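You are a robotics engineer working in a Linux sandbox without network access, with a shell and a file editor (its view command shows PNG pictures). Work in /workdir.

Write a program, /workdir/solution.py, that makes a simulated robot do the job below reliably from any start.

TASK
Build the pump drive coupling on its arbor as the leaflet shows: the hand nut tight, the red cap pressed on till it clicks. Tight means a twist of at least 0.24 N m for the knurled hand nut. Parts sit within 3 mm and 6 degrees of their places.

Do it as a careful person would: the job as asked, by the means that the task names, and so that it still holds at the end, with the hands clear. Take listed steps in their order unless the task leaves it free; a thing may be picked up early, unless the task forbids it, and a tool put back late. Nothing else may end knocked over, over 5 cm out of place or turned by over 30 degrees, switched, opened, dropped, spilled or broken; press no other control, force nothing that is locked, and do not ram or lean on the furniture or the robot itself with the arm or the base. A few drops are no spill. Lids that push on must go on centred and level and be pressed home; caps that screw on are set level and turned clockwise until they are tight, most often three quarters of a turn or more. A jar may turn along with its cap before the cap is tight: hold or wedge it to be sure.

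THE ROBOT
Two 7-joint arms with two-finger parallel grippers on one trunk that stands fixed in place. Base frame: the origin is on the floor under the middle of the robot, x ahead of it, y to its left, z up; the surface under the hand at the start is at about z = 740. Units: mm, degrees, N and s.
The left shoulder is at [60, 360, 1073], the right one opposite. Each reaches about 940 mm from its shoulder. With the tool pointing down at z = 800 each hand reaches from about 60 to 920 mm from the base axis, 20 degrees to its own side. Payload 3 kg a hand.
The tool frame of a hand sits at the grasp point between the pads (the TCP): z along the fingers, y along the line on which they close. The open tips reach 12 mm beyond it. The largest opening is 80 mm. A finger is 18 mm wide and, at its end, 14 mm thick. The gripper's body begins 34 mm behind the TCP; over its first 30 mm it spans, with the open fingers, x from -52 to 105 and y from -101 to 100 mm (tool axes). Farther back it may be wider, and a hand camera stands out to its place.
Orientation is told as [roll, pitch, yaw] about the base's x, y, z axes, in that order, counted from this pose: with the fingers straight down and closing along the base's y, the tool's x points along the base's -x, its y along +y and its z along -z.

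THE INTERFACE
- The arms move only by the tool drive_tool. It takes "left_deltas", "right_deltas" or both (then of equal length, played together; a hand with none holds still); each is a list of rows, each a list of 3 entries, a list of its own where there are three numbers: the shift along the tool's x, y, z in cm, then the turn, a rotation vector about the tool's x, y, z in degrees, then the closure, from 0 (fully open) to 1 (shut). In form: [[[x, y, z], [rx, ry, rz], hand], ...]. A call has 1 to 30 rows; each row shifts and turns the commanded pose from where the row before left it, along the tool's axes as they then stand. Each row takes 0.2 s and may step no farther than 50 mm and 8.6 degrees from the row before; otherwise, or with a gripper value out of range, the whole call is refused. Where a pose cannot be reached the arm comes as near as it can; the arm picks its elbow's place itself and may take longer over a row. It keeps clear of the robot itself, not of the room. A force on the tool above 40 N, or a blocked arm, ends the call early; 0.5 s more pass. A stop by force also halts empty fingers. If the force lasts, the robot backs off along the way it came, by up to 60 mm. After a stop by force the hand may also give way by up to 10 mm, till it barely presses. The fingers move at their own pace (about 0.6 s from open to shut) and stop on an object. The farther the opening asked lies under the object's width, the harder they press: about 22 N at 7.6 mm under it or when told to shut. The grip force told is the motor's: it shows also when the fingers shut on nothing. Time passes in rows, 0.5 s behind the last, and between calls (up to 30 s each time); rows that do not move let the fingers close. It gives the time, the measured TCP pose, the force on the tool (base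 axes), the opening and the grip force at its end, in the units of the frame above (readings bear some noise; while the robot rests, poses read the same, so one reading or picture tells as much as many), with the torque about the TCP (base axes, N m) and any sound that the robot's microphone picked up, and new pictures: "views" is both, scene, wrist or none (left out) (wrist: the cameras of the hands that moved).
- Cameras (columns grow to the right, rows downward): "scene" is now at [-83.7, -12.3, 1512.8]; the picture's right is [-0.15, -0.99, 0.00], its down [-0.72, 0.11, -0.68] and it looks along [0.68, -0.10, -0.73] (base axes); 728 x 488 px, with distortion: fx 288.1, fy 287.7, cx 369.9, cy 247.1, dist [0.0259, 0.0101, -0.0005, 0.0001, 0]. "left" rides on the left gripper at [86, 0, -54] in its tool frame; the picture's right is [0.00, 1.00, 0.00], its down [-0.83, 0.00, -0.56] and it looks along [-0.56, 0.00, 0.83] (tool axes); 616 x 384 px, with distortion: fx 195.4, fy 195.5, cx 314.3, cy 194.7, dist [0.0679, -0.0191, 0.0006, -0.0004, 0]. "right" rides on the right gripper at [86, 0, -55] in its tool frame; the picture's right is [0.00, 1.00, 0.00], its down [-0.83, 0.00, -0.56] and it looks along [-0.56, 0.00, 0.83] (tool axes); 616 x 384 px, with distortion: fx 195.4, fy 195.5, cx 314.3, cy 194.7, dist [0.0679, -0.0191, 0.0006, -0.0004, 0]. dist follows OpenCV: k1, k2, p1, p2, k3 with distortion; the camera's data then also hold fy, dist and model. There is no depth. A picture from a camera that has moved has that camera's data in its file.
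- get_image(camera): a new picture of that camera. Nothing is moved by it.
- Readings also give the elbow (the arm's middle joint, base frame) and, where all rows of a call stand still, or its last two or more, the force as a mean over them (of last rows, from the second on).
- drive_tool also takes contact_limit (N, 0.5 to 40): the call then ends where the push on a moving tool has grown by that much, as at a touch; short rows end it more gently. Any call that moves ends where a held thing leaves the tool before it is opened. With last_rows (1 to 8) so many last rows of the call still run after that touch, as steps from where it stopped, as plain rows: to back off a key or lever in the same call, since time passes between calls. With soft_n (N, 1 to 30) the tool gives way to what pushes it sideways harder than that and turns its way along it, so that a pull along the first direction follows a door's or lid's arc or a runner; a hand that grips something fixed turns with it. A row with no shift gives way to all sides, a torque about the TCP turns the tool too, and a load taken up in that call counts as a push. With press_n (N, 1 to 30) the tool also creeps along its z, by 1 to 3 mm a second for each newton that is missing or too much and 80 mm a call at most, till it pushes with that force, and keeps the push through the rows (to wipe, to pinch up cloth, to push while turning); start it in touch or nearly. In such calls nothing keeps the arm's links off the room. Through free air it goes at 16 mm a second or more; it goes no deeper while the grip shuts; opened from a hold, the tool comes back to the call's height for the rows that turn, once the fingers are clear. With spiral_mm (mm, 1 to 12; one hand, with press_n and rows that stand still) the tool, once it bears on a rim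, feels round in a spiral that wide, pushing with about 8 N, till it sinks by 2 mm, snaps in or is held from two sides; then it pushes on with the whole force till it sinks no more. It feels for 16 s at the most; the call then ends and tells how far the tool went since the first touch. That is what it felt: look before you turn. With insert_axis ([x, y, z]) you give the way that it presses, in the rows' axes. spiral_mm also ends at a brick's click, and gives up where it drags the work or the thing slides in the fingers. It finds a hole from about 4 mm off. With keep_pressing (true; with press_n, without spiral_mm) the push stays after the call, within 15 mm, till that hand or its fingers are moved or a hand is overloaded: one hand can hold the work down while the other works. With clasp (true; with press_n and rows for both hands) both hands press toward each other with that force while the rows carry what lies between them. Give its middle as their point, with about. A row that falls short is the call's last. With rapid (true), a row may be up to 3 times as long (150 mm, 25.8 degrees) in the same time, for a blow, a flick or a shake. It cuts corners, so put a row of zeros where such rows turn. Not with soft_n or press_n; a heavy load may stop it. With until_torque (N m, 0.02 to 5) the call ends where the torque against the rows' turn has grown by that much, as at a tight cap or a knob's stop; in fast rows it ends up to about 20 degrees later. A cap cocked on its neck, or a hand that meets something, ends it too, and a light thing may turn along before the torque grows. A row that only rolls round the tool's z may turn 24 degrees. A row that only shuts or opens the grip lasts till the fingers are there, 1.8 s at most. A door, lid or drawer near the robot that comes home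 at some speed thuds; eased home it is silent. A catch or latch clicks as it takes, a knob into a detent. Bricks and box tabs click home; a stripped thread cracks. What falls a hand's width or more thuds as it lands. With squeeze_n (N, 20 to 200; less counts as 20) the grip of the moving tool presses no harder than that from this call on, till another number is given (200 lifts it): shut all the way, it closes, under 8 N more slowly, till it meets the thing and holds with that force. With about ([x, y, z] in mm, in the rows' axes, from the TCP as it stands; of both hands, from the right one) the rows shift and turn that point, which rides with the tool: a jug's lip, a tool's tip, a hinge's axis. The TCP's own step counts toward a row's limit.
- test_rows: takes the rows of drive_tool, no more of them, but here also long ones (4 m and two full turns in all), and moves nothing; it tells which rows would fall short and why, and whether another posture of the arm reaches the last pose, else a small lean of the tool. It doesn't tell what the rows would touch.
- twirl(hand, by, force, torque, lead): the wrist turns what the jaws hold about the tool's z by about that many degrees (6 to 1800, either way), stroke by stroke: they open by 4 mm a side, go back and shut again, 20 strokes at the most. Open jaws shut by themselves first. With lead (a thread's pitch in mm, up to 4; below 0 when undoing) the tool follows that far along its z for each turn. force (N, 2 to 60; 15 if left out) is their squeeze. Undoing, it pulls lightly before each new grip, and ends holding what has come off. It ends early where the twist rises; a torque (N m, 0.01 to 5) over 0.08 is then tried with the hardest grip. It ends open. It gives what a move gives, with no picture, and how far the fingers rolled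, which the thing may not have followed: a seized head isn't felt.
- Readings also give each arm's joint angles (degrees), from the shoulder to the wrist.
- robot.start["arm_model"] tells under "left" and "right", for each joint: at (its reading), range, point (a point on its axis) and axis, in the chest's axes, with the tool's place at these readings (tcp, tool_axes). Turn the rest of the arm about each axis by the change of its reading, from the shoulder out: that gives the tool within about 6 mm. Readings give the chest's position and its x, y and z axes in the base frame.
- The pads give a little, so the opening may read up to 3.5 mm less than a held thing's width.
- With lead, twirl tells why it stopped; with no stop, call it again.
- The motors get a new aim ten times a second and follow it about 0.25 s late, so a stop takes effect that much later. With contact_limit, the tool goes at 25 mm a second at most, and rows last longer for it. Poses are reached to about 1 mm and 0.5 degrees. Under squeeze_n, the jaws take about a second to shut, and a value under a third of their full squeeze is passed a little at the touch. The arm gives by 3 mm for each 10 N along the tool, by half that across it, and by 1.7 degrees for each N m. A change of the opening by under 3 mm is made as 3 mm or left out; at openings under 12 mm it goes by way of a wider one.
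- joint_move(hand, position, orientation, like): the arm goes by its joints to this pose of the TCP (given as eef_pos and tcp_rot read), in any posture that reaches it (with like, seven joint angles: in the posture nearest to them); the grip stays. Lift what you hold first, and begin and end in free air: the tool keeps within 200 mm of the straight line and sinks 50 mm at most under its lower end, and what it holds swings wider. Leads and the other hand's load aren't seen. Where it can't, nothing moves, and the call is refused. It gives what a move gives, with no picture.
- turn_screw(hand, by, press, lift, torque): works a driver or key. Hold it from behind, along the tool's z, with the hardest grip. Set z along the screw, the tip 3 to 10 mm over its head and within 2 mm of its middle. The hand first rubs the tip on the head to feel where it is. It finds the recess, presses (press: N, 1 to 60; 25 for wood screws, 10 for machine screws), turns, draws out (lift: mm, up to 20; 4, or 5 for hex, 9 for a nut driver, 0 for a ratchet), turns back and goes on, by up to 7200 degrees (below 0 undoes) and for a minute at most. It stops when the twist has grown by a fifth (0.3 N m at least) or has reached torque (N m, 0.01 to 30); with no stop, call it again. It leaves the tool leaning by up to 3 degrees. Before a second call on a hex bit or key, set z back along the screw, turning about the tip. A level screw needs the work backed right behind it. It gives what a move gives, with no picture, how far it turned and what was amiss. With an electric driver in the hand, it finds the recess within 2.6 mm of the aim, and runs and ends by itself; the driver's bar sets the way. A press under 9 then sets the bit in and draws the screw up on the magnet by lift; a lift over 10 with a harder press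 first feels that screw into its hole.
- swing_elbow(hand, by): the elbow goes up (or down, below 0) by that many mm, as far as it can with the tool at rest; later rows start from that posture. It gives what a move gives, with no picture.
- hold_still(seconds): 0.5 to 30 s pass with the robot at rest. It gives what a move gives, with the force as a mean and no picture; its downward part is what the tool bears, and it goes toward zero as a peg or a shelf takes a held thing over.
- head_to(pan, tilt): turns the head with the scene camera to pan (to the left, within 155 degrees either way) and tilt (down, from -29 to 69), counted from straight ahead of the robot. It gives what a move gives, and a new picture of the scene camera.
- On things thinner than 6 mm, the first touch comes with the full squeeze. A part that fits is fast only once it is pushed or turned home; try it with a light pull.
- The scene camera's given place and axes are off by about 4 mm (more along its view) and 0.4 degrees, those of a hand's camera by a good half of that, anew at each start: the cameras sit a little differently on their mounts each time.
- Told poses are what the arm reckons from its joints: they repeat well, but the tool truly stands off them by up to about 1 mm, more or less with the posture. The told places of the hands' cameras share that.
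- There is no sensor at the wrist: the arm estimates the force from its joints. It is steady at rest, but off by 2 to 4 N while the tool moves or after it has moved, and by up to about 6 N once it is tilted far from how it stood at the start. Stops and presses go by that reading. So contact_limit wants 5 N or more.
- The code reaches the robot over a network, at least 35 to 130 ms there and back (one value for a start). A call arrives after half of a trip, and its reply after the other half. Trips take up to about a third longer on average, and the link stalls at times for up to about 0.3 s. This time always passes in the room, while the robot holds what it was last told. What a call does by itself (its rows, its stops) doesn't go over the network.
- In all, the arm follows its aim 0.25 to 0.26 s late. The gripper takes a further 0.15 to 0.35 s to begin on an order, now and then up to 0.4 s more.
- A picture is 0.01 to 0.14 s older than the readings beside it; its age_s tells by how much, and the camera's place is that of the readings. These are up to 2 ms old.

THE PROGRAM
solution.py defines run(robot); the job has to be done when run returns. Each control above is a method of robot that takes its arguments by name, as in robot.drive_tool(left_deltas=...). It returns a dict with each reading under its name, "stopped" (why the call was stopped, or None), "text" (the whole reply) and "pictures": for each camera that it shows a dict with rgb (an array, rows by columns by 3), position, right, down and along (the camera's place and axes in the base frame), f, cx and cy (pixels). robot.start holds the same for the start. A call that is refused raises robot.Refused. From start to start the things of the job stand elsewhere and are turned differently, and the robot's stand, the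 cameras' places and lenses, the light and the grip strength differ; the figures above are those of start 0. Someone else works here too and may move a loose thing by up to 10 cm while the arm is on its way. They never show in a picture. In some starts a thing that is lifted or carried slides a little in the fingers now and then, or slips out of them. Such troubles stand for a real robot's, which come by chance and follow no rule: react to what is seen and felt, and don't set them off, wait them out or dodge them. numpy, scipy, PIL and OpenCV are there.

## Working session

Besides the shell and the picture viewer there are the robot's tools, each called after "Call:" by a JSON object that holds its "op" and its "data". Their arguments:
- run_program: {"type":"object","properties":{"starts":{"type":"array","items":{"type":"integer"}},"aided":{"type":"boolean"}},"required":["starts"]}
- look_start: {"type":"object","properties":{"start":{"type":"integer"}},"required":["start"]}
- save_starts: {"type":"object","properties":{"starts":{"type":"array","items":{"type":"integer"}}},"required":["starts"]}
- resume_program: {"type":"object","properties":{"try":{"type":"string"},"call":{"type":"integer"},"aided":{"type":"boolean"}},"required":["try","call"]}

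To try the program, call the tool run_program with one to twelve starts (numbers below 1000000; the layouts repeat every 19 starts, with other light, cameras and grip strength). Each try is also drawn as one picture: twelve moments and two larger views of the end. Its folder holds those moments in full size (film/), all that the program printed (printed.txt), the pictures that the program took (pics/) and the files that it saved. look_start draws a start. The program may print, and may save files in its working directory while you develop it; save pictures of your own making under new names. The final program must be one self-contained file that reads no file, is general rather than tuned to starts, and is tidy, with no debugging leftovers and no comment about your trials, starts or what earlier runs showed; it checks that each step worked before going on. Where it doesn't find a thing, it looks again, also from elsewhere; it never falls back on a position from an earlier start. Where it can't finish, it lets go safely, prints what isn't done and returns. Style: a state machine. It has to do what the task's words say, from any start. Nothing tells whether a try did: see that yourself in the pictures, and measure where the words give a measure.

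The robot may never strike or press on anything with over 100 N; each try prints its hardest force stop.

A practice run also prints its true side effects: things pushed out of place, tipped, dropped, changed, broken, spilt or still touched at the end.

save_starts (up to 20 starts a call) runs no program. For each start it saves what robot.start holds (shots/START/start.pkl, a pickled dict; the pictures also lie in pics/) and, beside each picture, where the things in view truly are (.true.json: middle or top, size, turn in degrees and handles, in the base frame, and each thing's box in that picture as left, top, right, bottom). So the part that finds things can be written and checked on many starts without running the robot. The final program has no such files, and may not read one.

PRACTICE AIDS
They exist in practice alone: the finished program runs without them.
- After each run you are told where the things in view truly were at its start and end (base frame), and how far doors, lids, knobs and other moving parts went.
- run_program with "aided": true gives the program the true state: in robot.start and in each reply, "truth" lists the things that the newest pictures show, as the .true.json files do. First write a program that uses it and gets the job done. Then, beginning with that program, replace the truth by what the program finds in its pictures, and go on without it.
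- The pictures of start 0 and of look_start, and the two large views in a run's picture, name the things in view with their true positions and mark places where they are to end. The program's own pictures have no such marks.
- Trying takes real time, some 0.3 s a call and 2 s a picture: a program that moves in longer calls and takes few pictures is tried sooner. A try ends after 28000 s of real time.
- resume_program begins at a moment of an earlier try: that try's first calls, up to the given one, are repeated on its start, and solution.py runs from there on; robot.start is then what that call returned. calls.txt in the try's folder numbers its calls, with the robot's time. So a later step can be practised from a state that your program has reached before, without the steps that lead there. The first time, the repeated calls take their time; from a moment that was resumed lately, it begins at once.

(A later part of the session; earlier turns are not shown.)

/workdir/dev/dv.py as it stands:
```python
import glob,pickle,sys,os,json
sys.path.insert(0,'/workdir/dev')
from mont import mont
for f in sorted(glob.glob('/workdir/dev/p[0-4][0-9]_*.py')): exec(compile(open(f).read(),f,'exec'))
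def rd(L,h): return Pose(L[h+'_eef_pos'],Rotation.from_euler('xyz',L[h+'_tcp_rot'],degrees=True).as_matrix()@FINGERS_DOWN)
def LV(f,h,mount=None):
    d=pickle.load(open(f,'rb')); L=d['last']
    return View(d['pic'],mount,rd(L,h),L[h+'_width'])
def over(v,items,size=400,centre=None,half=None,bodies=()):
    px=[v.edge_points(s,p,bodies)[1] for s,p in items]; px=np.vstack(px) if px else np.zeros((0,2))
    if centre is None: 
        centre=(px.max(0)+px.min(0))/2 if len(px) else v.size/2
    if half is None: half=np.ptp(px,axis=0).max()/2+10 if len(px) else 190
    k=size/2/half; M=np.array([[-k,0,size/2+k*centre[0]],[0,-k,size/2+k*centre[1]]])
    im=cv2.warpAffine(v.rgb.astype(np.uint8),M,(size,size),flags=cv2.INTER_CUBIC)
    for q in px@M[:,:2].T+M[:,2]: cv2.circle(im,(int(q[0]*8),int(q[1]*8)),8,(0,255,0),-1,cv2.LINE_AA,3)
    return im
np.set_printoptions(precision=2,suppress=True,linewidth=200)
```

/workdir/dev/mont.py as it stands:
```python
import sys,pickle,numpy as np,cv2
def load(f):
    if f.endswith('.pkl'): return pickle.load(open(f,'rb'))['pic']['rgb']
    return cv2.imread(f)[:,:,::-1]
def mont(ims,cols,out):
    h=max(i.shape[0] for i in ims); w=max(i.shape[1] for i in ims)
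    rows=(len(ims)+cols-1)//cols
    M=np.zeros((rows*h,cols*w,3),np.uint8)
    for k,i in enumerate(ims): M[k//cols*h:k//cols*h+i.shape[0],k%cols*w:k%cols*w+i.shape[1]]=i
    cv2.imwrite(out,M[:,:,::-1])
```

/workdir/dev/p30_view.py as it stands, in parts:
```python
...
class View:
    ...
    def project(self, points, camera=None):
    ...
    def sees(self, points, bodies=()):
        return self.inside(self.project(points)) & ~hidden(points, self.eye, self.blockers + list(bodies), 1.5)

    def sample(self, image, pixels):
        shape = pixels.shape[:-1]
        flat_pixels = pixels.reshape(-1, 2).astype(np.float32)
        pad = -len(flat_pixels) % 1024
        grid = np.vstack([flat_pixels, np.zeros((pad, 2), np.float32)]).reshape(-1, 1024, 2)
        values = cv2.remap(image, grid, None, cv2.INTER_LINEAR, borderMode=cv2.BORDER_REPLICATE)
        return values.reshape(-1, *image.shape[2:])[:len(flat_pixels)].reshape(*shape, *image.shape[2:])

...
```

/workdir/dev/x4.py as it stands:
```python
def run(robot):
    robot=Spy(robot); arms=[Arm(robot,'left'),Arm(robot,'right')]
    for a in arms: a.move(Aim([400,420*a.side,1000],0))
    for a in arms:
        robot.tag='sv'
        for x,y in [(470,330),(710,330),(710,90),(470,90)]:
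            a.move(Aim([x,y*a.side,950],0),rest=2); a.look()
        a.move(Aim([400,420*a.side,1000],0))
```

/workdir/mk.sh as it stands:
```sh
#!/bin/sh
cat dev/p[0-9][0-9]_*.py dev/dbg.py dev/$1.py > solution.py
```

Call:
{"op": "run_program", "data": {"starts": [19,20,21,22,23,24,25,26,27,28], "aided": true}}

```text
start 19: the program ran to its end; ended at 31 s after 20 calls; force stops 0; side effects: none; picture: runs/012_start19/film.png
truly, at the start (base frame, mm): drive pin middle [761.0, -117.0, 762.0], turned -132.0 degrees; coupling bush middle [554.0, -218.0, 757.0], turned 105.0 degrees; drive pin middle [662.0, 15.0, 762.0], turned -90.0 degrees; coupling bush middle [749.0, -57.0, 757.0], turned 65.0 degrees; drive pin middle [627.0, 174.0, 762.0], turned -58.0 degrees; coupling bush middle [827.0, -422.0, 757.0], turned -90.0 degrees; drive pin middle [464.0, -89.0, 762.0], turned -160.0 degrees; coupling bush middle [486.0, -396.0, 757.0], turned -148.0 degrees; square-bore drive hub middle [557.0, 62.0, 753.0], turned 66.0 degrees; spacer collar middle [639.0, 235.0, 745.0], turned 168.0 degrees; pump-side hub middle [682.0, -440.0, 756.0], turned -179.0 degrees; thrust washer middle [642.0, -346.0, 754.0], turned -85.0 degrees; knurled hand nut middle [660.0, -275.0, 748.0], turned 8.0 degrees; thread guard cap middle [786.0, 229.0, 747.0], turned -105.0 degrees; pin rack middle [725.0, 140.0, 750.0], turned -90.0 degrees; washer stand middle [642.0, -346.0, 746.0], turned -85.0 degrees
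truly, at the end (base frame, mm): drive pin middle [761.0, -117.0, 762.0], turned -132.0 degrees; coupling bush middle [554.0, -218.0, 757.0], turned 105.0 degrees; drive pin middle [662.0, 15.0, 762.0], turned -90.0 degrees; coupling bush middle [749.0, -57.0, 757.0], turned 65.0 degrees; drive pin middle [627.0, 174.0, 762.0], turned -58.0 degrees; coupling bush middle [827.0, -422.0, 757.0], turned -90.0 degrees; drive pin middle [464.0, -89.0, 762.0], turned -160.0 degrees; coupling bush middle [486.0, -396.0, 757.0], turned -148.0 degrees; square-bore drive hub middle [557.0, 62.0, 753.0], turned 66.0 degrees; spacer collar middle [639.0, 235.0, 745.0], turned 168.0 degrees; pump-side hub middle [682.0, -440.0, 756.0], turned -179.0 degrees; thrust washer middle [642.0, -346.0, 754.0], turned -85.0 degrees; knurled hand nut middle [660.0, -275.0, 748.0], turned 8.0 degrees; thread guard cap middle [786.0, 229.0, 747.0], turned -105.0 degrees; inlet dust cap middle [565.0, 460.0, 748.0], turned -90.0 degrees; wide clamping sleeve middle [565.0, 535.0, 756.0], turned -90.0 degrees

start 20: the program ran to its end; ended at 30 s after 20 calls; force stops 0; side effects: none; picture: runs/012_start20/film.png
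truly, at the start (base frame, mm): drive pin middle [668.0, 287.0, 762.0], turned 124.0 degrees; coupling bush middle [602.0, -383.0, 757.0], turned 82.0 degrees; drive pin middle [727.0, 101.0, 762.0], turned 77.0 degrees; coupling bush middle [765.0, 42.0, 757.0], turned 19.0 degrees; drive pin middle [391.0, 250.0, 762.0], turned 34.0 degrees; coupling bush middle [596.0, -103.0, 757.0], turned 10.0 degrees; drive pin middle [797.0, 278.0, 762.0], turned -138.0 degrees; coupling bush middle [720.0, -79.0, 757.0], turned -109.0 degrees; square-bore drive hub middle [523.0, 192.0, 753.0], turned -150.0 degrees; spacer collar middle [514.0, -18.0, 745.0], turned -149.0 degrees; pump-side hub middle [713.0, -210.0, 756.0], turned 161.0 degrees; thrust washer middle [487.0, -248.0, 754.0], turned -95.0 degrees; knurled hand nut middle [494.0, -135.0, 748.0], turned -141.0 degrees; thread guard cap middle [626.0, 215.0, 747.0], turned -179.0 degrees; pin rack middle [725.0, 290.0, 750.0], turned -90.0 degrees; coupling leaflet middle [926.0, 35.0, 873.0], turned -90.0 degrees
truly, at the end (base frame, mm): drive pin middle [668.0, 287.0, 762.0], turned 124.0 degrees; coupling bush middle [602.0, -383.0, 757.0], turned 82.0 degrees; drive pin middle [727.0, 101.0, 762.0], turned 77.0 degrees; coupling bush middle [765.0, 42.0, 757.0], turned 19.0 degrees; drive pin middle [391.0, 250.0, 762.0], turned 34.0 degrees; coupling bush middle [596.0, -103.0, 757.0], turned 10.0 degrees; drive pin middle [797.0, 278.0, 762.0], turned -138.0 degrees; coupling bush middle [720.0, -79.0, 757.0], turned -109.0 degrees; square-bore drive hub middle [523.0, 192.0, 753.0], turned -150.0 degrees; spacer collar middle [514.0, -18.0, 745.0], turned -149.0 degrees; pump-side hub middle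 [713.0, -210.0, 756.0], turned 161.0 degrees; thrust washer middle [487.0, -248.0, 754.0], turned -95.0 degrees; knurled hand nut middle [494.0, -135.0, 748.0], turned -141.0 degrees; thread guard cap middle [626.0, 215.0, 747.0], turned -179.0 degrees; washer stand middle [487.0, -248.0, 746.0], turned -95.0 degrees; inlet dust cap middle [565.0, 610.0, 748.0], turned -90.0 degrees

start 21: the program ran to its end; ended at 31 s after 20 calls; force stops 0; side effects: none; picture: runs/012_start21/film.png
truly, at the start (base frame, mm): drive pin middle [757.0, 47.0, 762.0], turned 89.0 degrees; coupling bush middle [680.0, -341.0, 757.0], turned -133.0 degrees; drive pin middle [756.0, 12.0, 762.0], turned -37.0 degrees; coupling bush middle [573.0, -290.0, 757.0], turned -111.0 degrees; drive pin middle [570.0, 137.0, 762.0], turned 133.0 degrees; coupling bush middle [788.0, -252.0, 757.0], turned 0.0 degrees; drive pin middle [788.0, 124.0, 762.0], turned -86.0 degrees; coupling bush middle [783.0, -380.0, 757.0], turned -70.0 degrees; square-bore drive hub middle [836.0, 267.0, 753.0], turned -60.0 degrees; spacer collar middle [590.0, 82.0, 745.0], turned -165.0 degrees; pump-side hub middle [428.0, -91.0, 756.0], turned -134.0 degrees; thrust washer middle [501.0, -370.0, 754.0], turned -60.0 degrees; knurled hand nut middle [658.0, -278.0, 748.0], turned 156.0 degrees; thread guard cap middle [454.0, 84.0, 747.0], turned 34.0 degrees; pin rack middle [725.0, 190.0, 750.0], turned -90.0 degrees; washer stand middle [501.0, -370.0, 746.0], turned -60.0 degrees
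truly, at the end (base frame, mm): drive pin middle [757.0, 47.0, 762.0], turned 89.0 degrees; coupling bush middle [680.0, -341.0, 757.0], turned -133.0 degrees; drive pin middle [756.0, 12.0, 762.0], turned -37.0 degrees; coupling bush middle [573.0, -290.0, 757.0], turned -111.0 degrees; drive pin middle [570.0, 137.0, 762.0], turned 133.0 degrees; coupling bush middle [788.0, -252.0, 757.0], turned 0.0 degrees; drive pin middle [788.0, 124.0, 762.0], turned -86.0 degrees; coupling bush middle [783.0, -380.0, 757.0], turned -70.0 degrees; square-bore drive hub middle [836.0, 267.0, 753.0], turned -60.0 degrees; spacer collar middle [590.0, 82.0, 745.0], turned -165.0 degrees; pump-side hub middle [428.0, -91.0, 756.0], turned -134.0 degrees; thrust washer middle [501.0, -370.0, 754.0], turned -60.0 degrees; knurled hand nut middle [658.0, -278.0, 748.0], turned 156.0 degrees; thread guard cap middle [454.0, 84.0, 747.0], turned 34.0 degrees; washer stand middle [501.0, -370.0, 746.0], turned -60.0 degrees; inlet dust cap middle [565.0, 510.0, 748.0], turned -90.0 degrees

start 22: the program ran to its end; ended at 31 s after 20 calls; force stops 0; side effects: none; picture: runs/012_start22/film.png
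truly, at the start (base frame, mm): drive pin middle [632.0, 63.0, 762.0], turned -21.0 degrees; coupling bush middle [772.0, -164.0, 757.0], turned -131.0 degrees; drive pin middle [701.0, 61.0, 762.0], turned -102.0 degrees; coupling bush middle [708.0, -290.0, 757.0], turned 6.0 degrees; drive pin middle [574.0, 355.0, 762.0], turned 177.0 degrees; coupling bush middle [795.0, -344.0, 757.0], turned 18.0 degrees; drive pin middle [631.0, 101.0, 762.0], turned 66.0 degrees; coupling bush middle [791.0, -412.0, 757.0], turned -135.0 degrees; square-bore drive hub middle [524.0, 30.0, 753.0], turned 54.0 degrees; spacer collar middle [543.0, 244.0, 745.0], turned 135.0 degrees; pump-side hub middle [515.0, -211.0, 756.0], turned -157.0 degrees; thrust washer middle [702.0, -420.0, 754.0], turned -76.0 degrees; knurled hand nut middle [743.0, -227.0, 748.0], turned 120.0 degrees; thread guard cap middle [665.0, 132.0, 747.0], turned -151.0 degrees; pin rack middle [775.0, 190.0, 750.0], turned -90.0 degrees; washer stand middle [702.0, -420.0, 746.0], turned -76.0 degrees
truly, at the end (base frame, mm): drive pin middle [632.0, 63.0, 762.0], turned -21.0 degrees; coupling bush middle [772.0, -164.0, 757.0], turned -131.0 degrees; drive pin middle [701.0, 61.0, 762.0], turned -102.0 degrees; coupling bush middle [708.0, -290.0, 757.0], turned 6.0 degrees; drive pin middle [574.0, 355.0, 762.0], turned 177.0 degrees; coupling bush middle [795.0, -344.0, 757.0], turned 18.0 degrees; drive pin middle [631.0, 101.0, 762.0], turned 66.0 degrees; coupling bush middle [791.0, -412.0, 757.0], turned -135.0 degrees; square-bore drive hub middle [524.0, 30.0, 753.0], turned 54.0 degrees; spacer collar middle [543.0, 244.0, 745.0], turned 135.0 degrees; pump-side hub middle [515.0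, -211.0, 756.0], turned -157.0 degrees; thrust washer middle [702.0, -420.0, 754.0], turned -76.0 degrees; knurled hand nut middle [743.0, -227.0, 748.0], turned 120.0 degrees; thread guard cap middle [665.0, 132.0, 747.0], turned -151.0 degrees; inlet dust cap middle [615.0, 510.0, 748.0], turned -90.0 degrees; wide clamping sleeve middle [615.0, 585.0, 756.0], turned -90.0 degrees

start 23: the program ran to its end; ended at 32 s after 20 calls; force stops 0; side effects: none; picture: runs/012_start23/film.png
truly, at the start (base frame, mm): drive pin middle [719.0, 180.0, 762.0], turned -37.0 degrees; coupling bush middle [572.0, -118.0, 757.0], turned -76.0 degrees; drive pin middle [750.0, 131.0, 762.0], turned 53.0 degrees; coupling bush middle [539.0, -266.0, 757.0], turned 163.0 degrees; drive pin middle [658.0, 387.0, 762.0], turned 76.0 degrees; coupling bush middle [757.0, 24.0, 757.0], turned 164.0 degrees; drive pin middle [504.0, 196.0, 762.0], turned 38.0 degrees; coupling bush middle [673.0, -108.0, 757.0], turned -180.0 degrees; square-bore drive hub middle [424.0, 341.0, 753.0], turned 13.0 degrees; spacer collar middle [664.0, 475.0, 745.0], turned 152.0 degrees; pump-side hub middle [449.0, 70.0, 756.0], turned 163.0 degrees; thrust washer middle [649.0, -250.0, 754.0], turned -92.0 degrees; knurled hand nut middle [499.0, -75.0, 748.0], turned 156.0 degrees; thread guard cap middle [668.0, 344.0, 747.0], turned 13.0 degrees; pin rack middle [725.0, 340.0, 750.0], turned -90.0 degrees; inlet dust cap middle [565.0, 660.0, 748.0], turned -90.0 degrees
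truly, at the end (base frame, mm): drive pin middle [719.0, 180.0, 762.0], turned -37.0 degrees; coupling bush middle [572.0, -118.0, 757.0], turned -76.0 degrees; drive pin middle [750.0, 131.0, 762.0], turned 53.0 degrees; coupling bush middle [539.0, -266.0, 757.0], turned 163.0 degrees; drive pin middle [658.0, 387.0, 762.0], turned 76.0 degrees; coupling bush middle [757.0, 24.0, 757.0], turned 164.0 degrees; drive pin middle [504.0, 196.0, 762.0], turned 38.0 degrees; coupling bush middle [673.0, -108.0, 757.0], turned -180.0 degrees; square-bore drive hub middle [424.0, 341.0, 753.0], turned 13.0 degrees; spacer collar middle [664.0, 475.0, 745.0], turned 152.0 degrees; pump-side hub middle [449.0, 70.0, 756.0], turned 163.0 degrees; thrust washer middle [649.0, -250.0, 754.0], turned -92.0 degrees; knurled hand nut middle [499.0, -75.0, 748.0], turned 156.0 degrees; thread guard cap middle [668.0, 344.0, 747.0], turned 13.0 degrees; inlet dust cap middle [565.0, 660.0, 748.0], turned -90.0 degrees; washer stand middle [649.0, -250.0, 746.0], turned -92.0 degrees
   [20] the right forearm leant on something, up to 19 N | stopped in row 10 (right hand): the arm was blocked; the commanded pose is now the measured one

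start 24: the program ran to its end; ended at 30 s after 20 calls; force stops 0; side effects: none; picture: runs/012_start24/film.png
truly, at the start (base frame, mm): drive pin middle [679.0, 366.0, 762.0], turned -130.0 degrees; coupling bush middle [741.0, -248.0, 757.0], turned -156.0 degrees; drive pin middle [740.0, 118.0, 762.0], turned 80.0 degrees; coupling bush middle [783.0, -197.0, 757.0], turned -94.0 degrees; drive pin middle [745.0, -123.0, 762.0], turned 57.0 degrees; coupling bush middle [633.0, -435.0, 757.0], turned 70.0 degrees; drive pin middle [745.0, -41.0, 762.0], turned 15.0 degrees; coupling bush middle [737.0, -411.0, 757.0], turned -102.0 degrees; square-bore drive hub middle [577.0, 214.0, 753.0], turned 35.0 degrees; spacer collar middle [524.0, -41.0, 745.0], turned 164.0 degrees; pump-side hub middle [616.0, -214.0, 756.0], turned 163.0 degrees; thrust washer middle [582.0, -361.0, 754.0], turned -92.0 degrees; knurled hand nut middle [461.0, -113.0, 748.0], turned 132.0 degrees; thread guard cap middle [759.0, 56.0, 747.0], turned -173.0 degrees; pin rack middle [725.0, 240.0, 750.0], turned -90.0 degrees; washer stand middle [582.0, -361.0, 746.0], turned -92.0 degrees
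truly, at the end (base frame, mm): drive pin middle [679.0, 366.0, 762.0], turned -130.0 degrees; coupling bush middle [741.0, -248.0, 757.0], turned -156.0 degrees; drive pin middle [740.0, 118.0, 762.0], turned 80.0 degrees; coupling bush middle [783.0, -197.0, 757.0], turned -94.0 degrees; drive pin middle [745.0, -123.0, 762.0], turned 57.0 degrees; coupling bush middle [633.0, -435.0, 757.0], turned 70.0 degrees; drive pin middle [745.0, -41.0, 762.0], turned 15.0 degrees; coupling bush middle [737.0, -411.0, 757.0], turned -102.0 degrees; square-bore drive hub middle [577.0, 214.0, 753.0], turned 35.0 degrees; spacer collar middle [524.0, -41.0, 745.0], turned 164.0 degrees; pump-side hub middle [616.0, -214.0, 756.0], turned 163.0 degrees; thrust washer middle [582.0, -361.0, 754.0], turned -92.0 degrees; knurled hand nut middle [461.0, -113.0, 748.0], turned 132.0 degrees; thread guard cap middle [759.0, 56.0, 747.0], turned -173.0 degrees; washer stand middle [582.0, -361.0, 746.0], turned -92.0 degrees; inlet dust cap middle [565.0, 560.0, 748.0], turned -90.0 degrees

start 25: the program ran to its end; ended at 29 s after 20 calls; force stops 0; side effects: none; picture: runs/012_start25/film.png
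truly, at the start (base frame, mm): drive pin middle [650.0, 278.0, 762.0], turned -104.0 degrees; coupling bush middle [543.0, 18.0, 757.0], turned 41.0 degrees; drive pin middle [765.0, 6.0, 762.0], turned 105.0 degrees; coupling bush middle [531.0, -53.0, 757.0], turned -46.0 degrees; drive pin middle [822.0, 208.0, 762.0], turned -9.0 degrees; coupling bush middle [711.0, -275.0, 757.0], turned 63.0 degrees; drive pin middle [490.0, -62.0, 762.0], turned -140.0 degrees; coupling bush middle [804.0, -375.0, 757.0], turned 0.0 degrees; square-bore drive hub middle [614.0, 135.0, 753.0], turned -87.0 degrees; spacer collar middle [482.0, 0.0, 745.0], turned 98.0 degrees; pump-side hub middle [575.0, -215.0, 756.0], turned 72.0 degrees; thrust washer middle [544.0, -348.0, 754.0], turned -73.0 degrees; knurled hand nut middle [752.0, -196.0, 748.0], turned -91.0 degrees; thread guard cap middle [578.0, 232.0, 747.0], turned -81.0 degrees; washer stand middle [544.0, -348.0, 746.0], turned -73.0 degrees
truly, at the end (base frame, mm): drive pin middle [650.0, 278.0, 762.0], turned -104.0 degrees; coupling bush middle [543.0, 18.0, 757.0], turned 41.0 degrees; drive pin middle [765.0, 6.0, 762.0], turned 105.0 degrees; coupling bush middle [531.0, -53.0, 757.0], turned -46.0 degrees; drive pin middle [822.0, 208.0, 762.0], turned -9.0 degrees; coupling bush middle [711.0, -275.0, 757.0], turned 63.0 degrees; drive pin middle [490.0, -62.0, 762.0], turned -140.0 degrees; coupling bush middle [804.0, -375.0, 757.0], turned 0.0 degrees; square-bore drive hub middle [614.0, 135.0, 753.0], turned -87.0 degrees; spacer collar middle [482.0, 0.0, 745.0], turned 98.0 degrees; pump-side hub middle [575.0, -215.0, 756.0], turned 72.0 degrees; thrust washer middle [544.0, -348.0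, 754.0], turned -73.0 degrees; knurled hand nut middle [752.0, -196.0, 748.0], turned -91.0 degrees; thread guard cap middle [578.0, 232.0, 747.0], turned -81.0 degrees; washer stand middle [544.0, -348.0, 746.0], turned -73.0 degrees; inlet dust cap middle [565.0, 510.0, 748.0], turned -90.0 degrees

start 26: the program ran to its end; ended at 29 s after 20 calls; force stops 0; side effects: none; picture: runs/012_start26/film.png
truly, at the start (base frame, mm): drive pin middle [393.0, 161.0, 762.0], turned -109.0 degrees; coupling bush middle [789.0, 30.0, 757.0], turned -129.0 degrees; drive pin middle [589.0, 428.0, 762.0], turned 77.0 degrees; coupling bush middle [667.0, -320.0, 757.0], turned 83.0 degrees; drive pin middle [726.0, 101.0, 762.0], turned 99.0 degrees; coupling bush middle [681.0, -18.0, 757.0], turned -78.0 degrees; drive pin middle [776.0, 74.0, 762.0], turned -6.0 degrees; coupling bush middle [634.0, -107.0, 757.0], turned 52.0 degrees; square-bore drive hub middle [570.0, 298.0, 753.0], turned 83.0 degrees; spacer collar middle [459.0, 131.0, 745.0], turned 80.0 degrees; pump-side hub middle [525.0, -106.0, 756.0], turned -117.0 degrees; thrust washer middle [516.0, -246.0, 754.0], turned -100.0 degrees; knurled hand nut middle [641.0, -212.0, 748.0], turned -54.0 degrees; thread guard cap middle [773.0, 271.0, 747.0], turned -136.0 degrees; washer stand middle [516.0, -246.0, 746.0], turned -100.0 degrees; pin rack middle [725.0, 340.0, 750.0], turned -90.0 degrees
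truly, at the end (base frame, mm): drive pin middle [393.0, 161.0, 762.0], turned -109.0 degrees; coupling bush middle [789.0, 30.0, 757.0], turned -129.0 degrees; drive pin middle [589.0, 428.0, 762.0], turned 77.0 degrees; coupling bush middle [667.0, -320.0, 757.0], turned 83.0 degrees; drive pin middle [726.0, 101.0, 762.0], turned 99.0 degrees; coupling bush middle [681.0, -18.0, 757.0], turned -78.0 degrees; drive pin middle [776.0, 74.0, 762.0], turned -6.0 degrees; coupling bush middle [634.0, -107.0, 757.0], turned 52.0 degrees; square-bore drive hub middle [570.0, 298.0, 753.0], turned 83.0 degrees; spacer collar middle [459.0, 131.0, 745.0], turned 80.0 degrees; pump-side hub middle [525.0, -106.0, 756.0], turned -117.0 degrees; thrust washer middle [516.0, -246.0, 754.0], turned -100.0 degrees; knurled hand nut middle [641.0, -212.0, 748.0], turned -54.0 degrees; thread guard cap middle [773.0, 271.0, 747.0], turned -136.0 degrees; washer stand middle [516.0, -246.0, 746.0], turned -100.0 degrees; inlet dust cap middle [565.0, 660.0, 748.0], turned -90.0 degrees

start 27: the program ran to its end; ended at 30 s after 20 calls; force stops 0; side effects: none; picture: runs/012_start27/film.png
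truly, at the start (base frame, mm): drive pin middle [892.0, 210.0, 762.0], turned 112.0 degrees; coupling bush middle [781.0, -26.0, 757.0], turned -125.0 degrees; drive pin middle [674.0, 109.0, 762.0], turned -8.0 degrees; coupling bush middle [725.0, -19.0, 757.0], turned 39.0 degrees; drive pin middle [516.0, 275.0, 762.0], turned -106.0 degrees; coupling bush middle [494.0, -100.0, 757.0], turned 15.0 degrees; drive pin middle [628.0, 92.0, 762.0], turned -161.0 degrees; coupling bush middle [688.0, -462.0, 757.0], turned 98.0 degrees; square-bore drive hub middle [488.0, 143.0, 753.0], turned 108.0 degrees; spacer collar middle [539.0, -23.0, 745.0], turned 11.0 degrees; pump-side hub middle [694.0, -284.0, 756.0], turned 29.0 degrees; thrust washer middle [487.0, -377.0, 754.0], turned -53.0 degrees; knurled hand nut middle [512.0, -218.0, 748.0], turned -158.0 degrees; thread guard cap middle [592.0, 87.0, 747.0], turned 140.0 degrees; washer stand middle [487.0, -377.0, 746.0], turned -53.0 degrees; pin rack middle [725.0, 190.0, 750.0], turned -90.0 degrees
truly, at the end (base frame, mm): drive pin middle [892.0, 210.0, 762.0], turned 112.0 degrees; coupling bush middle [781.0, -26.0, 757.0], turned -125.0 degrees; drive pin middle [674.0, 109.0, 762.0], turned -8.0 degrees; coupling bush middle [725.0, -19.0, 757.0], turned 39.0 degrees; drive pin middle [516.0, 275.0, 762.0], turned -106.0 degrees; coupling bush middle [494.0, -100.0, 757.0], turned 15.0 degrees; drive pin middle [628.0, 92.0, 762.0], turned -161.0 degrees; coupling bush middle [688.0, -462.0, 757.0], turned 98.0 degrees; square-bore drive hub middle [488.0, 143.0, 753.0], turned 108.0 degrees; spacer collar middle [539.0, -23.0, 745.0], turned 11.0 degrees; pump-side hub middle [694.0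, -284.0, 756.0], turned 29.0 degrees; thrust washer middle [487.0, -377.0, 754.0], turned -53.0 degrees; knurled hand nut middle [512.0, -218.0, 748.0], turned -158.0 degrees; thread guard cap middle [592.0, 87.0, 747.0], turned 140.0 degrees; washer stand middle [487.0, -377.0, 746.0], turned -53.0 degrees; inlet dust cap middle [565.0, 510.0, 748.0], turned -90.0 degrees

start 28: the program ran to its end; ended at 30 s after 20 calls; force stops 0; side effects: none; picture: runs/012_start28/film.png
truly, at the start (base frame, mm): drive pin middle [635.0, 257.0, 762.0], turned -137.0 degrees; coupling bush middle [770.0, -58.0, 757.0], turned -99.0 degrees; drive pin middle [645.0, 210.0, 762.0], turned -146.0 degrees; coupling bush middle [647.0, -369.0, 757.0], turned 47.0 degrees; drive pin middle [773.0, 111.0, 762.0], turned 70.0 degrees; coupling bush middle [857.0, -340.0, 757.0], turned 39.0 degrees; drive pin middle [730.0, 118.0, 762.0], turned 138.0 degrees; coupling bush middle [575.0, -291.0, 757.0], turned -18.0 degrees; square-bore drive hub middle [549.0, 430.0, 753.0], turned 69.0 degrees; spacer collar middle [488.0, 125.0, 745.0], turned -130.0 degrees; pump-side hub middle [465.0, -83.0, 756.0], turned -135.0 degrees; thrust washer middle [675.0, -261.0, 754.0], turned -116.0 degrees; knurled hand nut middle [824.0, -173.0, 748.0], turned -64.0 degrees; thread guard cap middle [807.0, 382.0, 747.0], turned 99.0 degrees; washer stand middle [675.0, -261.0, 746.0], turned -116.0 degrees; pin rack middle [725.0, 340.0, 750.0], turned -90.0 degrees
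truly, at the end (base frame, mm): drive pin middle [635.0, 257.0, 762.0], turned -137.0 degrees; coupling bush middle [770.0, -58.0, 757.0], turned -99.0 degrees; drive pin middle [645.0, 210.0, 762.0], turned -146.0 degrees; coupling bush middle [647.0, -369.0, 757.0], turned 47.0 degrees; drive pin middle [773.0, 111.0, 762.0], turned 70.0 degrees; coupling bush middle [857.0, -340.0, 757.0], turned 39.0 degrees; drive pin middle [730.0, 118.0, 762.0], turned 138.0 degrees; coupling bush middle [575.0, -291.0, 757.0], turned -18.0 degrees; square-bore drive hub middle [549.0, 430.0, 753.0], turned 69.0 degrees; spacer collar middle [488.0, 125.0, 745.0], turned -130.0 degrees; pump-side hub middle [465.0, -83.0, 756.0], turned -135.0 degrees; thrust washer middle [675.0, -261.0, 754.0], turned -116.0 degrees; knurled hand nut middle [824.0, -173.0, 748.0], turned -64.0 degrees; thread guard cap middle [807.0, 382.0, 747.0], turned 99.0 degrees; inlet dust cap middle [565.0, 660.0, 748.0], turned -90.0 degrees; washer stand middle [675.0, -261.0, 746.0], turned -116.0 degrees
```

```bash
cd /workdir && python3 - <<'E'
import pickle,glob
for s in (23,26,19):
    for f in sorted(glob.glob(f'runs/012_start{s}/v*_r_*.pkl')):
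        L=pickle.load(open(f,'rb'))['last']; print(s,L['right_eef_pos'],L['right_elbow'],L['right_joint angles'])
print(pickle.load(open('shots/4/start.pkl','rb'))['arm_model']['right'])
for s in range(19):
    d=pickle.load(open(f'shots/{s}/start.pkl','rb')); print(s,d['left_eef_pos'],d['left_elbow'],d['right_eef_pos'],d['right_elbow'])
E
```

```text
23 [470.1, -329.6, 949.8] [76.1, -374.9, 1399.1] [17.1, -12.4, -13.3, 152.4, -4.4, 39.9, 7.5]
23 [709.9, -330.2, 949.5] [266.8, -327.9, 1324.0] [13.7, 25.5, -12.4, 102.5, 6.7, 52.8, -1.6]
23 [710.2, -90.0, 949.4] [281.0, -250.1, 1287.1] [29.3, 34.5, -8.5, 87.4, 5.6, 58.6, 19.3]
23 [470.7, -90.4, 950.2] [131.9, -313.0, 1388.1] [38.3, 0.6, -5.0, 137.5, 0.1, 41.9, 33.2]
26 [470.2, -330.3, 949.3] [74.9, -358.9, 1399.1] [3.9, -12.0, 0.2, 152.4, 0.1, 39.8, 4.1]
26 [710.0, -330.9, 949.9] [268.0, -350.1, 1325.1] [2.9, 24.9, -0.4, 102.5, 0.2, 52.6, 2.5]
26 [710.5, -90.3, 949.9] [290.9, -273.0, 1287.3] [19.1, 34.4, 4.2, 87.3, -2.8, 58.6, 24.1]
26 [469.9, -90.4, 949.3] [132.0, -312.9, 1388.0] [24.2, 0.6, 9.1, 137.7, -0.1, 41.8, 33.5]
19 [469.6, -330.1, 949.5] [73.0, -358.0, 1399.0] [3.5, -12.3, 0.7, 152.6, 0.3, 39.5, 4.0]
19 [709.8, -330.2, 949.5] [268.0, -351.1, 1324.9] [2.5, 24.9, 0.1, 102.7, -0.1, 52.5, 2.7]
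19 [709.9, -90.1, 950.1] [289.9, -275.1, 1288.1] [18.8, 34.2, 4.7, 87.6, -3.0, 58.4, 24.3]
19 [469.5, -90.5, 949.9] [131.0, -313.9, 1388.1] [23.7, 0.4, 9.6, 137.8, 0.0, 41.8, 33.4]
{'at': [11.19, -0.21, 4.76, 108.77, 0.03, 71.39, 15.87], 'range': [[-164.0, 164.0], [-99.0, 99.0], [-164.0, 164.0], [6.0, 174.0], [-164.0, 164.0], [-33.0, 179.0], [-209.0, 119.0]], 'point': [[60.0, -360.0, 0.0], [60.0, -360.0, 0.0], [58.9, -360.2, 316.0], [138.2, -337.6, 316.3], [513.5, -230.4, 272.3], [513.5, -230.4, 272.3], [598.2, -206.2, 165.3]], 'axis': [[0.0, 0.0, 1.0], [-0.194, 0.981, 0.0], [-0.0036, -0.0007, 1.0], [-0.2747, 0.9615, -0.0003], [0.9115, 0.2603, -0.3184], [-0.2746, 0.9616, 0.0001], [0.0007, 0.0003, -1.0]], 'slides': [False, False, False, False, False, False, False], 'tcp': [598.2, -206.1, 65.3], 'tool_axes': [[-1.0, -0.0012, -0.0007], [-0.0012, 1.0, 0.0003], [0.0007, 0.0003, -1.0]]}
0 [516.4, 167.9, 1129.9] [75.0, 347.1, 1399.0] [507.3, -322.2, 1100.6] [39.1, -354.1, 1398.9]
1 [537.8, 263.1, 1058.6] [87.8, 350.1, 1398.1] [664.5, -200.6, 1082.6] [208.1, -326.2, 1362.1]
2 [524.6, 211.9, 1144.0] [67.1, 349.0, 1399.1] [538.2, -289.1, 1122.1] [68.0, -353.1, 1399.0]
3 [588.2, 186.3, 1082.7] [143.0, 333.0, 1387.9] [535.4, -255.1, 1139.7] [68.1, -351.0, 1398.8]
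4 [474.4, 310.2, 1074.6] [13.0, 356.9, 1396.0] [598.2, -205.8, 1138.4] [138.0, -338.0, 1389.1]
5 [525.3, 172.2, 1100.0] [88.0, 344.1, 1398.3] [510.1, -172.7, 1116.7] [70.2, -348.1, 1399.0]
6 [631.8, 293.8, 1130.5] [157.2, 349.0, 1384.9] [571.2, -194.1, 1143.6] [116.0, -340.0, 1394.0]
7 [491.4, 208.9, 1075.0] [50.1, 350.0, 1398.9] [559.9, -252.5, 1070.6] [107.0, -346.9, 1396.0]
8 [644.6, 270.4, 1138.3] [171.0, 345.0, 1380.1] [524.8, -266.3, 1112.1] [61.1, -353.0, 1400.0]
9 [523.4, 185.2, 1149.7] [73.2, 347.2, 1399.2] [518.3, -167.1, 1112.2] [81.0, -346.0, 1398.8]
10 [571.9, 206.6, 1138.7] [114.2, 342.0, 1394.9] [534.4, -216.9, 1069.4] [90.9, -346.0, 1398.0]
11 [405.2, 65.7, 1079.4] [44.1, 356.9, 1399.1] [465.0, -308.5, 1077.0] [1.8, -354.8, 1394.1]
12 [440.0, 267.8, 1086.6] [-20.0, 358.0, 1389.8] [595.1, -148.4, 1140.0] [150.0, -324.9, 1384.9]
13 [520.2, 223.2, 1086.4] [71.0, 348.8, 1399.1] [604.6, -135.2, 1121.7] [164.0, -318.9, 1379.9]
14 [476.0, 311.6, 1107.5] [6.0, 358.0, 1395.0] [521.9, -97.8, 1079.3] [115.8, -326.2, 1393.0]
15 [529.8, 265.4, 1071.0] [76.0, 351.2, 1398.9] [574.0, -246.0, 1049.9] [128.0, -344.1, 1392.1]
16 [467.6, 380.3, 1153.6] [-11.9, 363.1, 1391.9] [519.0, -145.9, 1088.1] [93.9, -339.9, 1397.1]
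17 [513.9, 308.5, 1089.2] [48.9, 354.9, 1399.0] [644.4, -212.2, 1109.5] [183.1, -332.0, 1374.1]
18 [565.1, 231.1, 1105.4] [106.9, 345.1, 1396.0] [536.6, -277.8, 1144.3] [65.1, -353.1, 1399.1]
```

View /workdir/runs/012_start23/film.png

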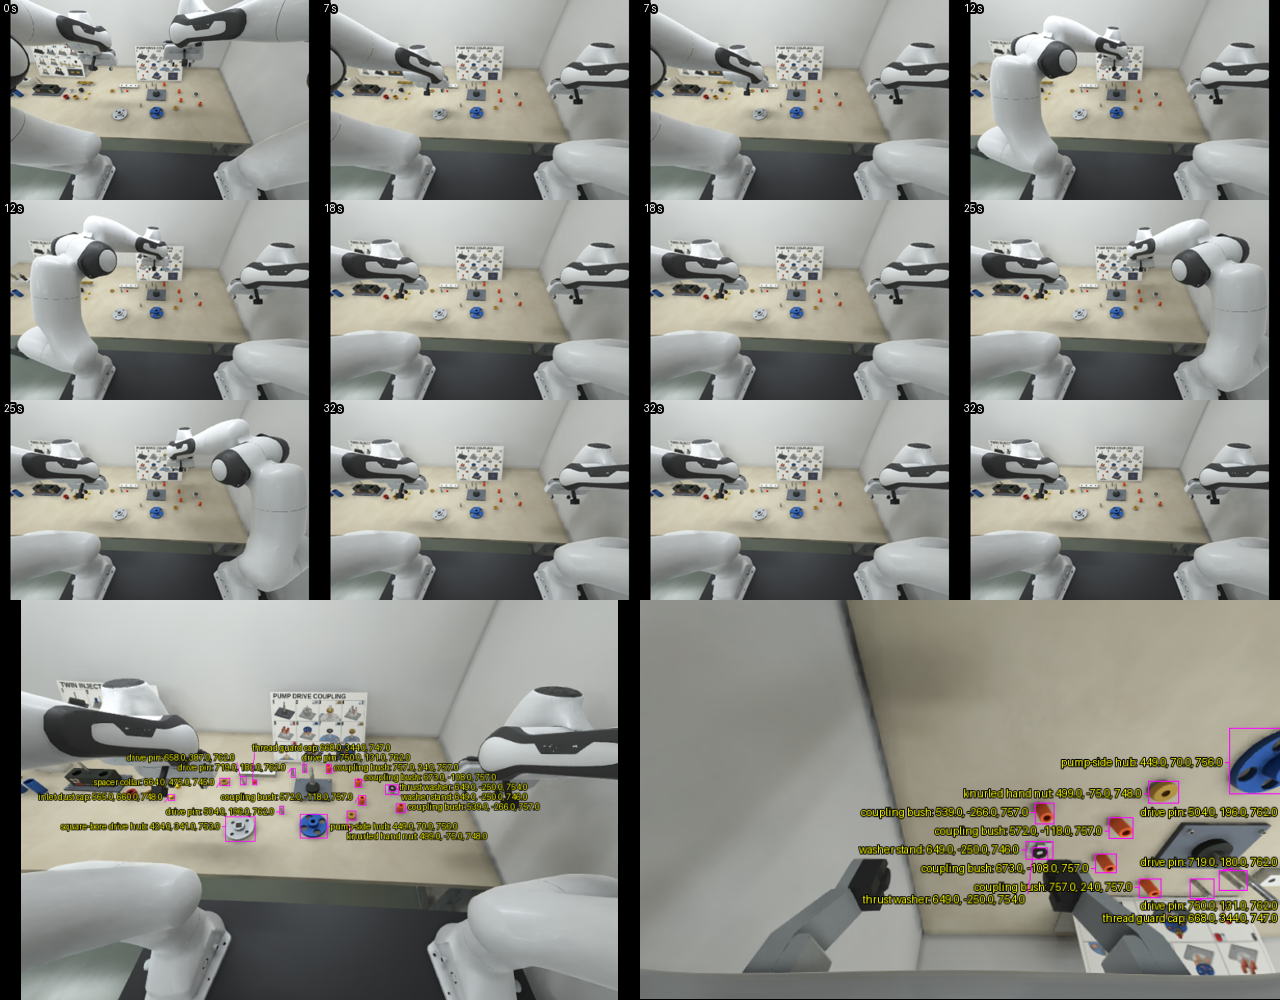

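```bash
cd /workdir && sed -i 's/400,420\*a.side,1000/400,330*a.side,1000/' dev/x4.py && ./mk.sh x4 && cat > dev/sv.py <<'E'
from dv import *
NM={'square-bore drive hub':'drive hub','spacer collar':'collar','drive pin':'pin','coupling bush':'bush','pump-side hub':'pump hub','thrust washer':'washer','knurled hand nut':'nut','thread guard cap':'cap','pin rack':'rack','washer stand':'stand','coupling leaflet':'leaflet'}
def survey(d):
    vs=[];T={}
    for f in sorted(glob.glob(d+'/v*_sv.pkl')):
        p=pickle.load(open(f,'rb')); vs.append(LV(f,p['h']))
        for t in p['truth'] or []: T[(t['name'],tuple(t['centre']))]=t
    return vs,list(T.values())
E
cd dev && python3 - <<'E'
from sv import *
ims=[]
for s in (19,23,22):
    vs,T=survey(f'../runs/012_start{s}')
    X,Y=np.meshgrid(np.arange(1250,200,-2.),np.arange(800,-850,-2.),indexing='ij')
    P=np.stack([X,Y,X*0+740],-1).reshape(-1,3)
    S=[]
    for v in vs:
        c=v.sample(v.rgb,v.project(P)); c[~v.sees(P)]=np.nan; S.append(c)
    im=np.nan_to_num(np.nanmedian(S,0)).reshape(*X.shape,3).astype(np.uint8)
    for x in range(200,1300,100): cv2.putText(im,str(x),(0,int((1250-x)/2)),0,.4,(0,255,0)); cv2.line(im,(0,int((1250-x)/2)),(40,int((1250-x)/2)),(0,255,0))
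    for y in range(-800,800,100): cv2.putText(im,str(y),(int((800-y)/2),10),0,.35,(0,255,0));cv2.line(im,(int((800-y)/2),0),(int((800-y)/2),30),(0,255,0))
    ims.append(im); print([t for t in T if 'leaf' in t['name']])
mont(ims,2,'../pics/m.png')
E
```

```text
[{'name': 'coupling leaflet', 'centre': [896.0, -142.0, 873.0], 'size': [420.0, 193.0, 265.0], 'yaw': -89.0, 'tilt': 0, 'foot_top_z': [740.0, 1005.0]}]
[{'name': 'coupling leaflet', 'centre': [912.0, 74.0, 873.0], 'size': [420.0, 193.0, 265.0], 'yaw': -88.0, 'tilt': 0, 'foot_top_z': [740.0, 1005.0]}]
[{'name': 'coupling leaflet', 'centre': [964.0, -89.0, 873.0], 'size': [420.0, 193.0, 265.0], 'yaw': -88.0, 'tilt': 0, 'foot_top_z': [740.0, 1005.0]}]<stdin>:10: RuntimeWarning: All-NaN slice encountered
```

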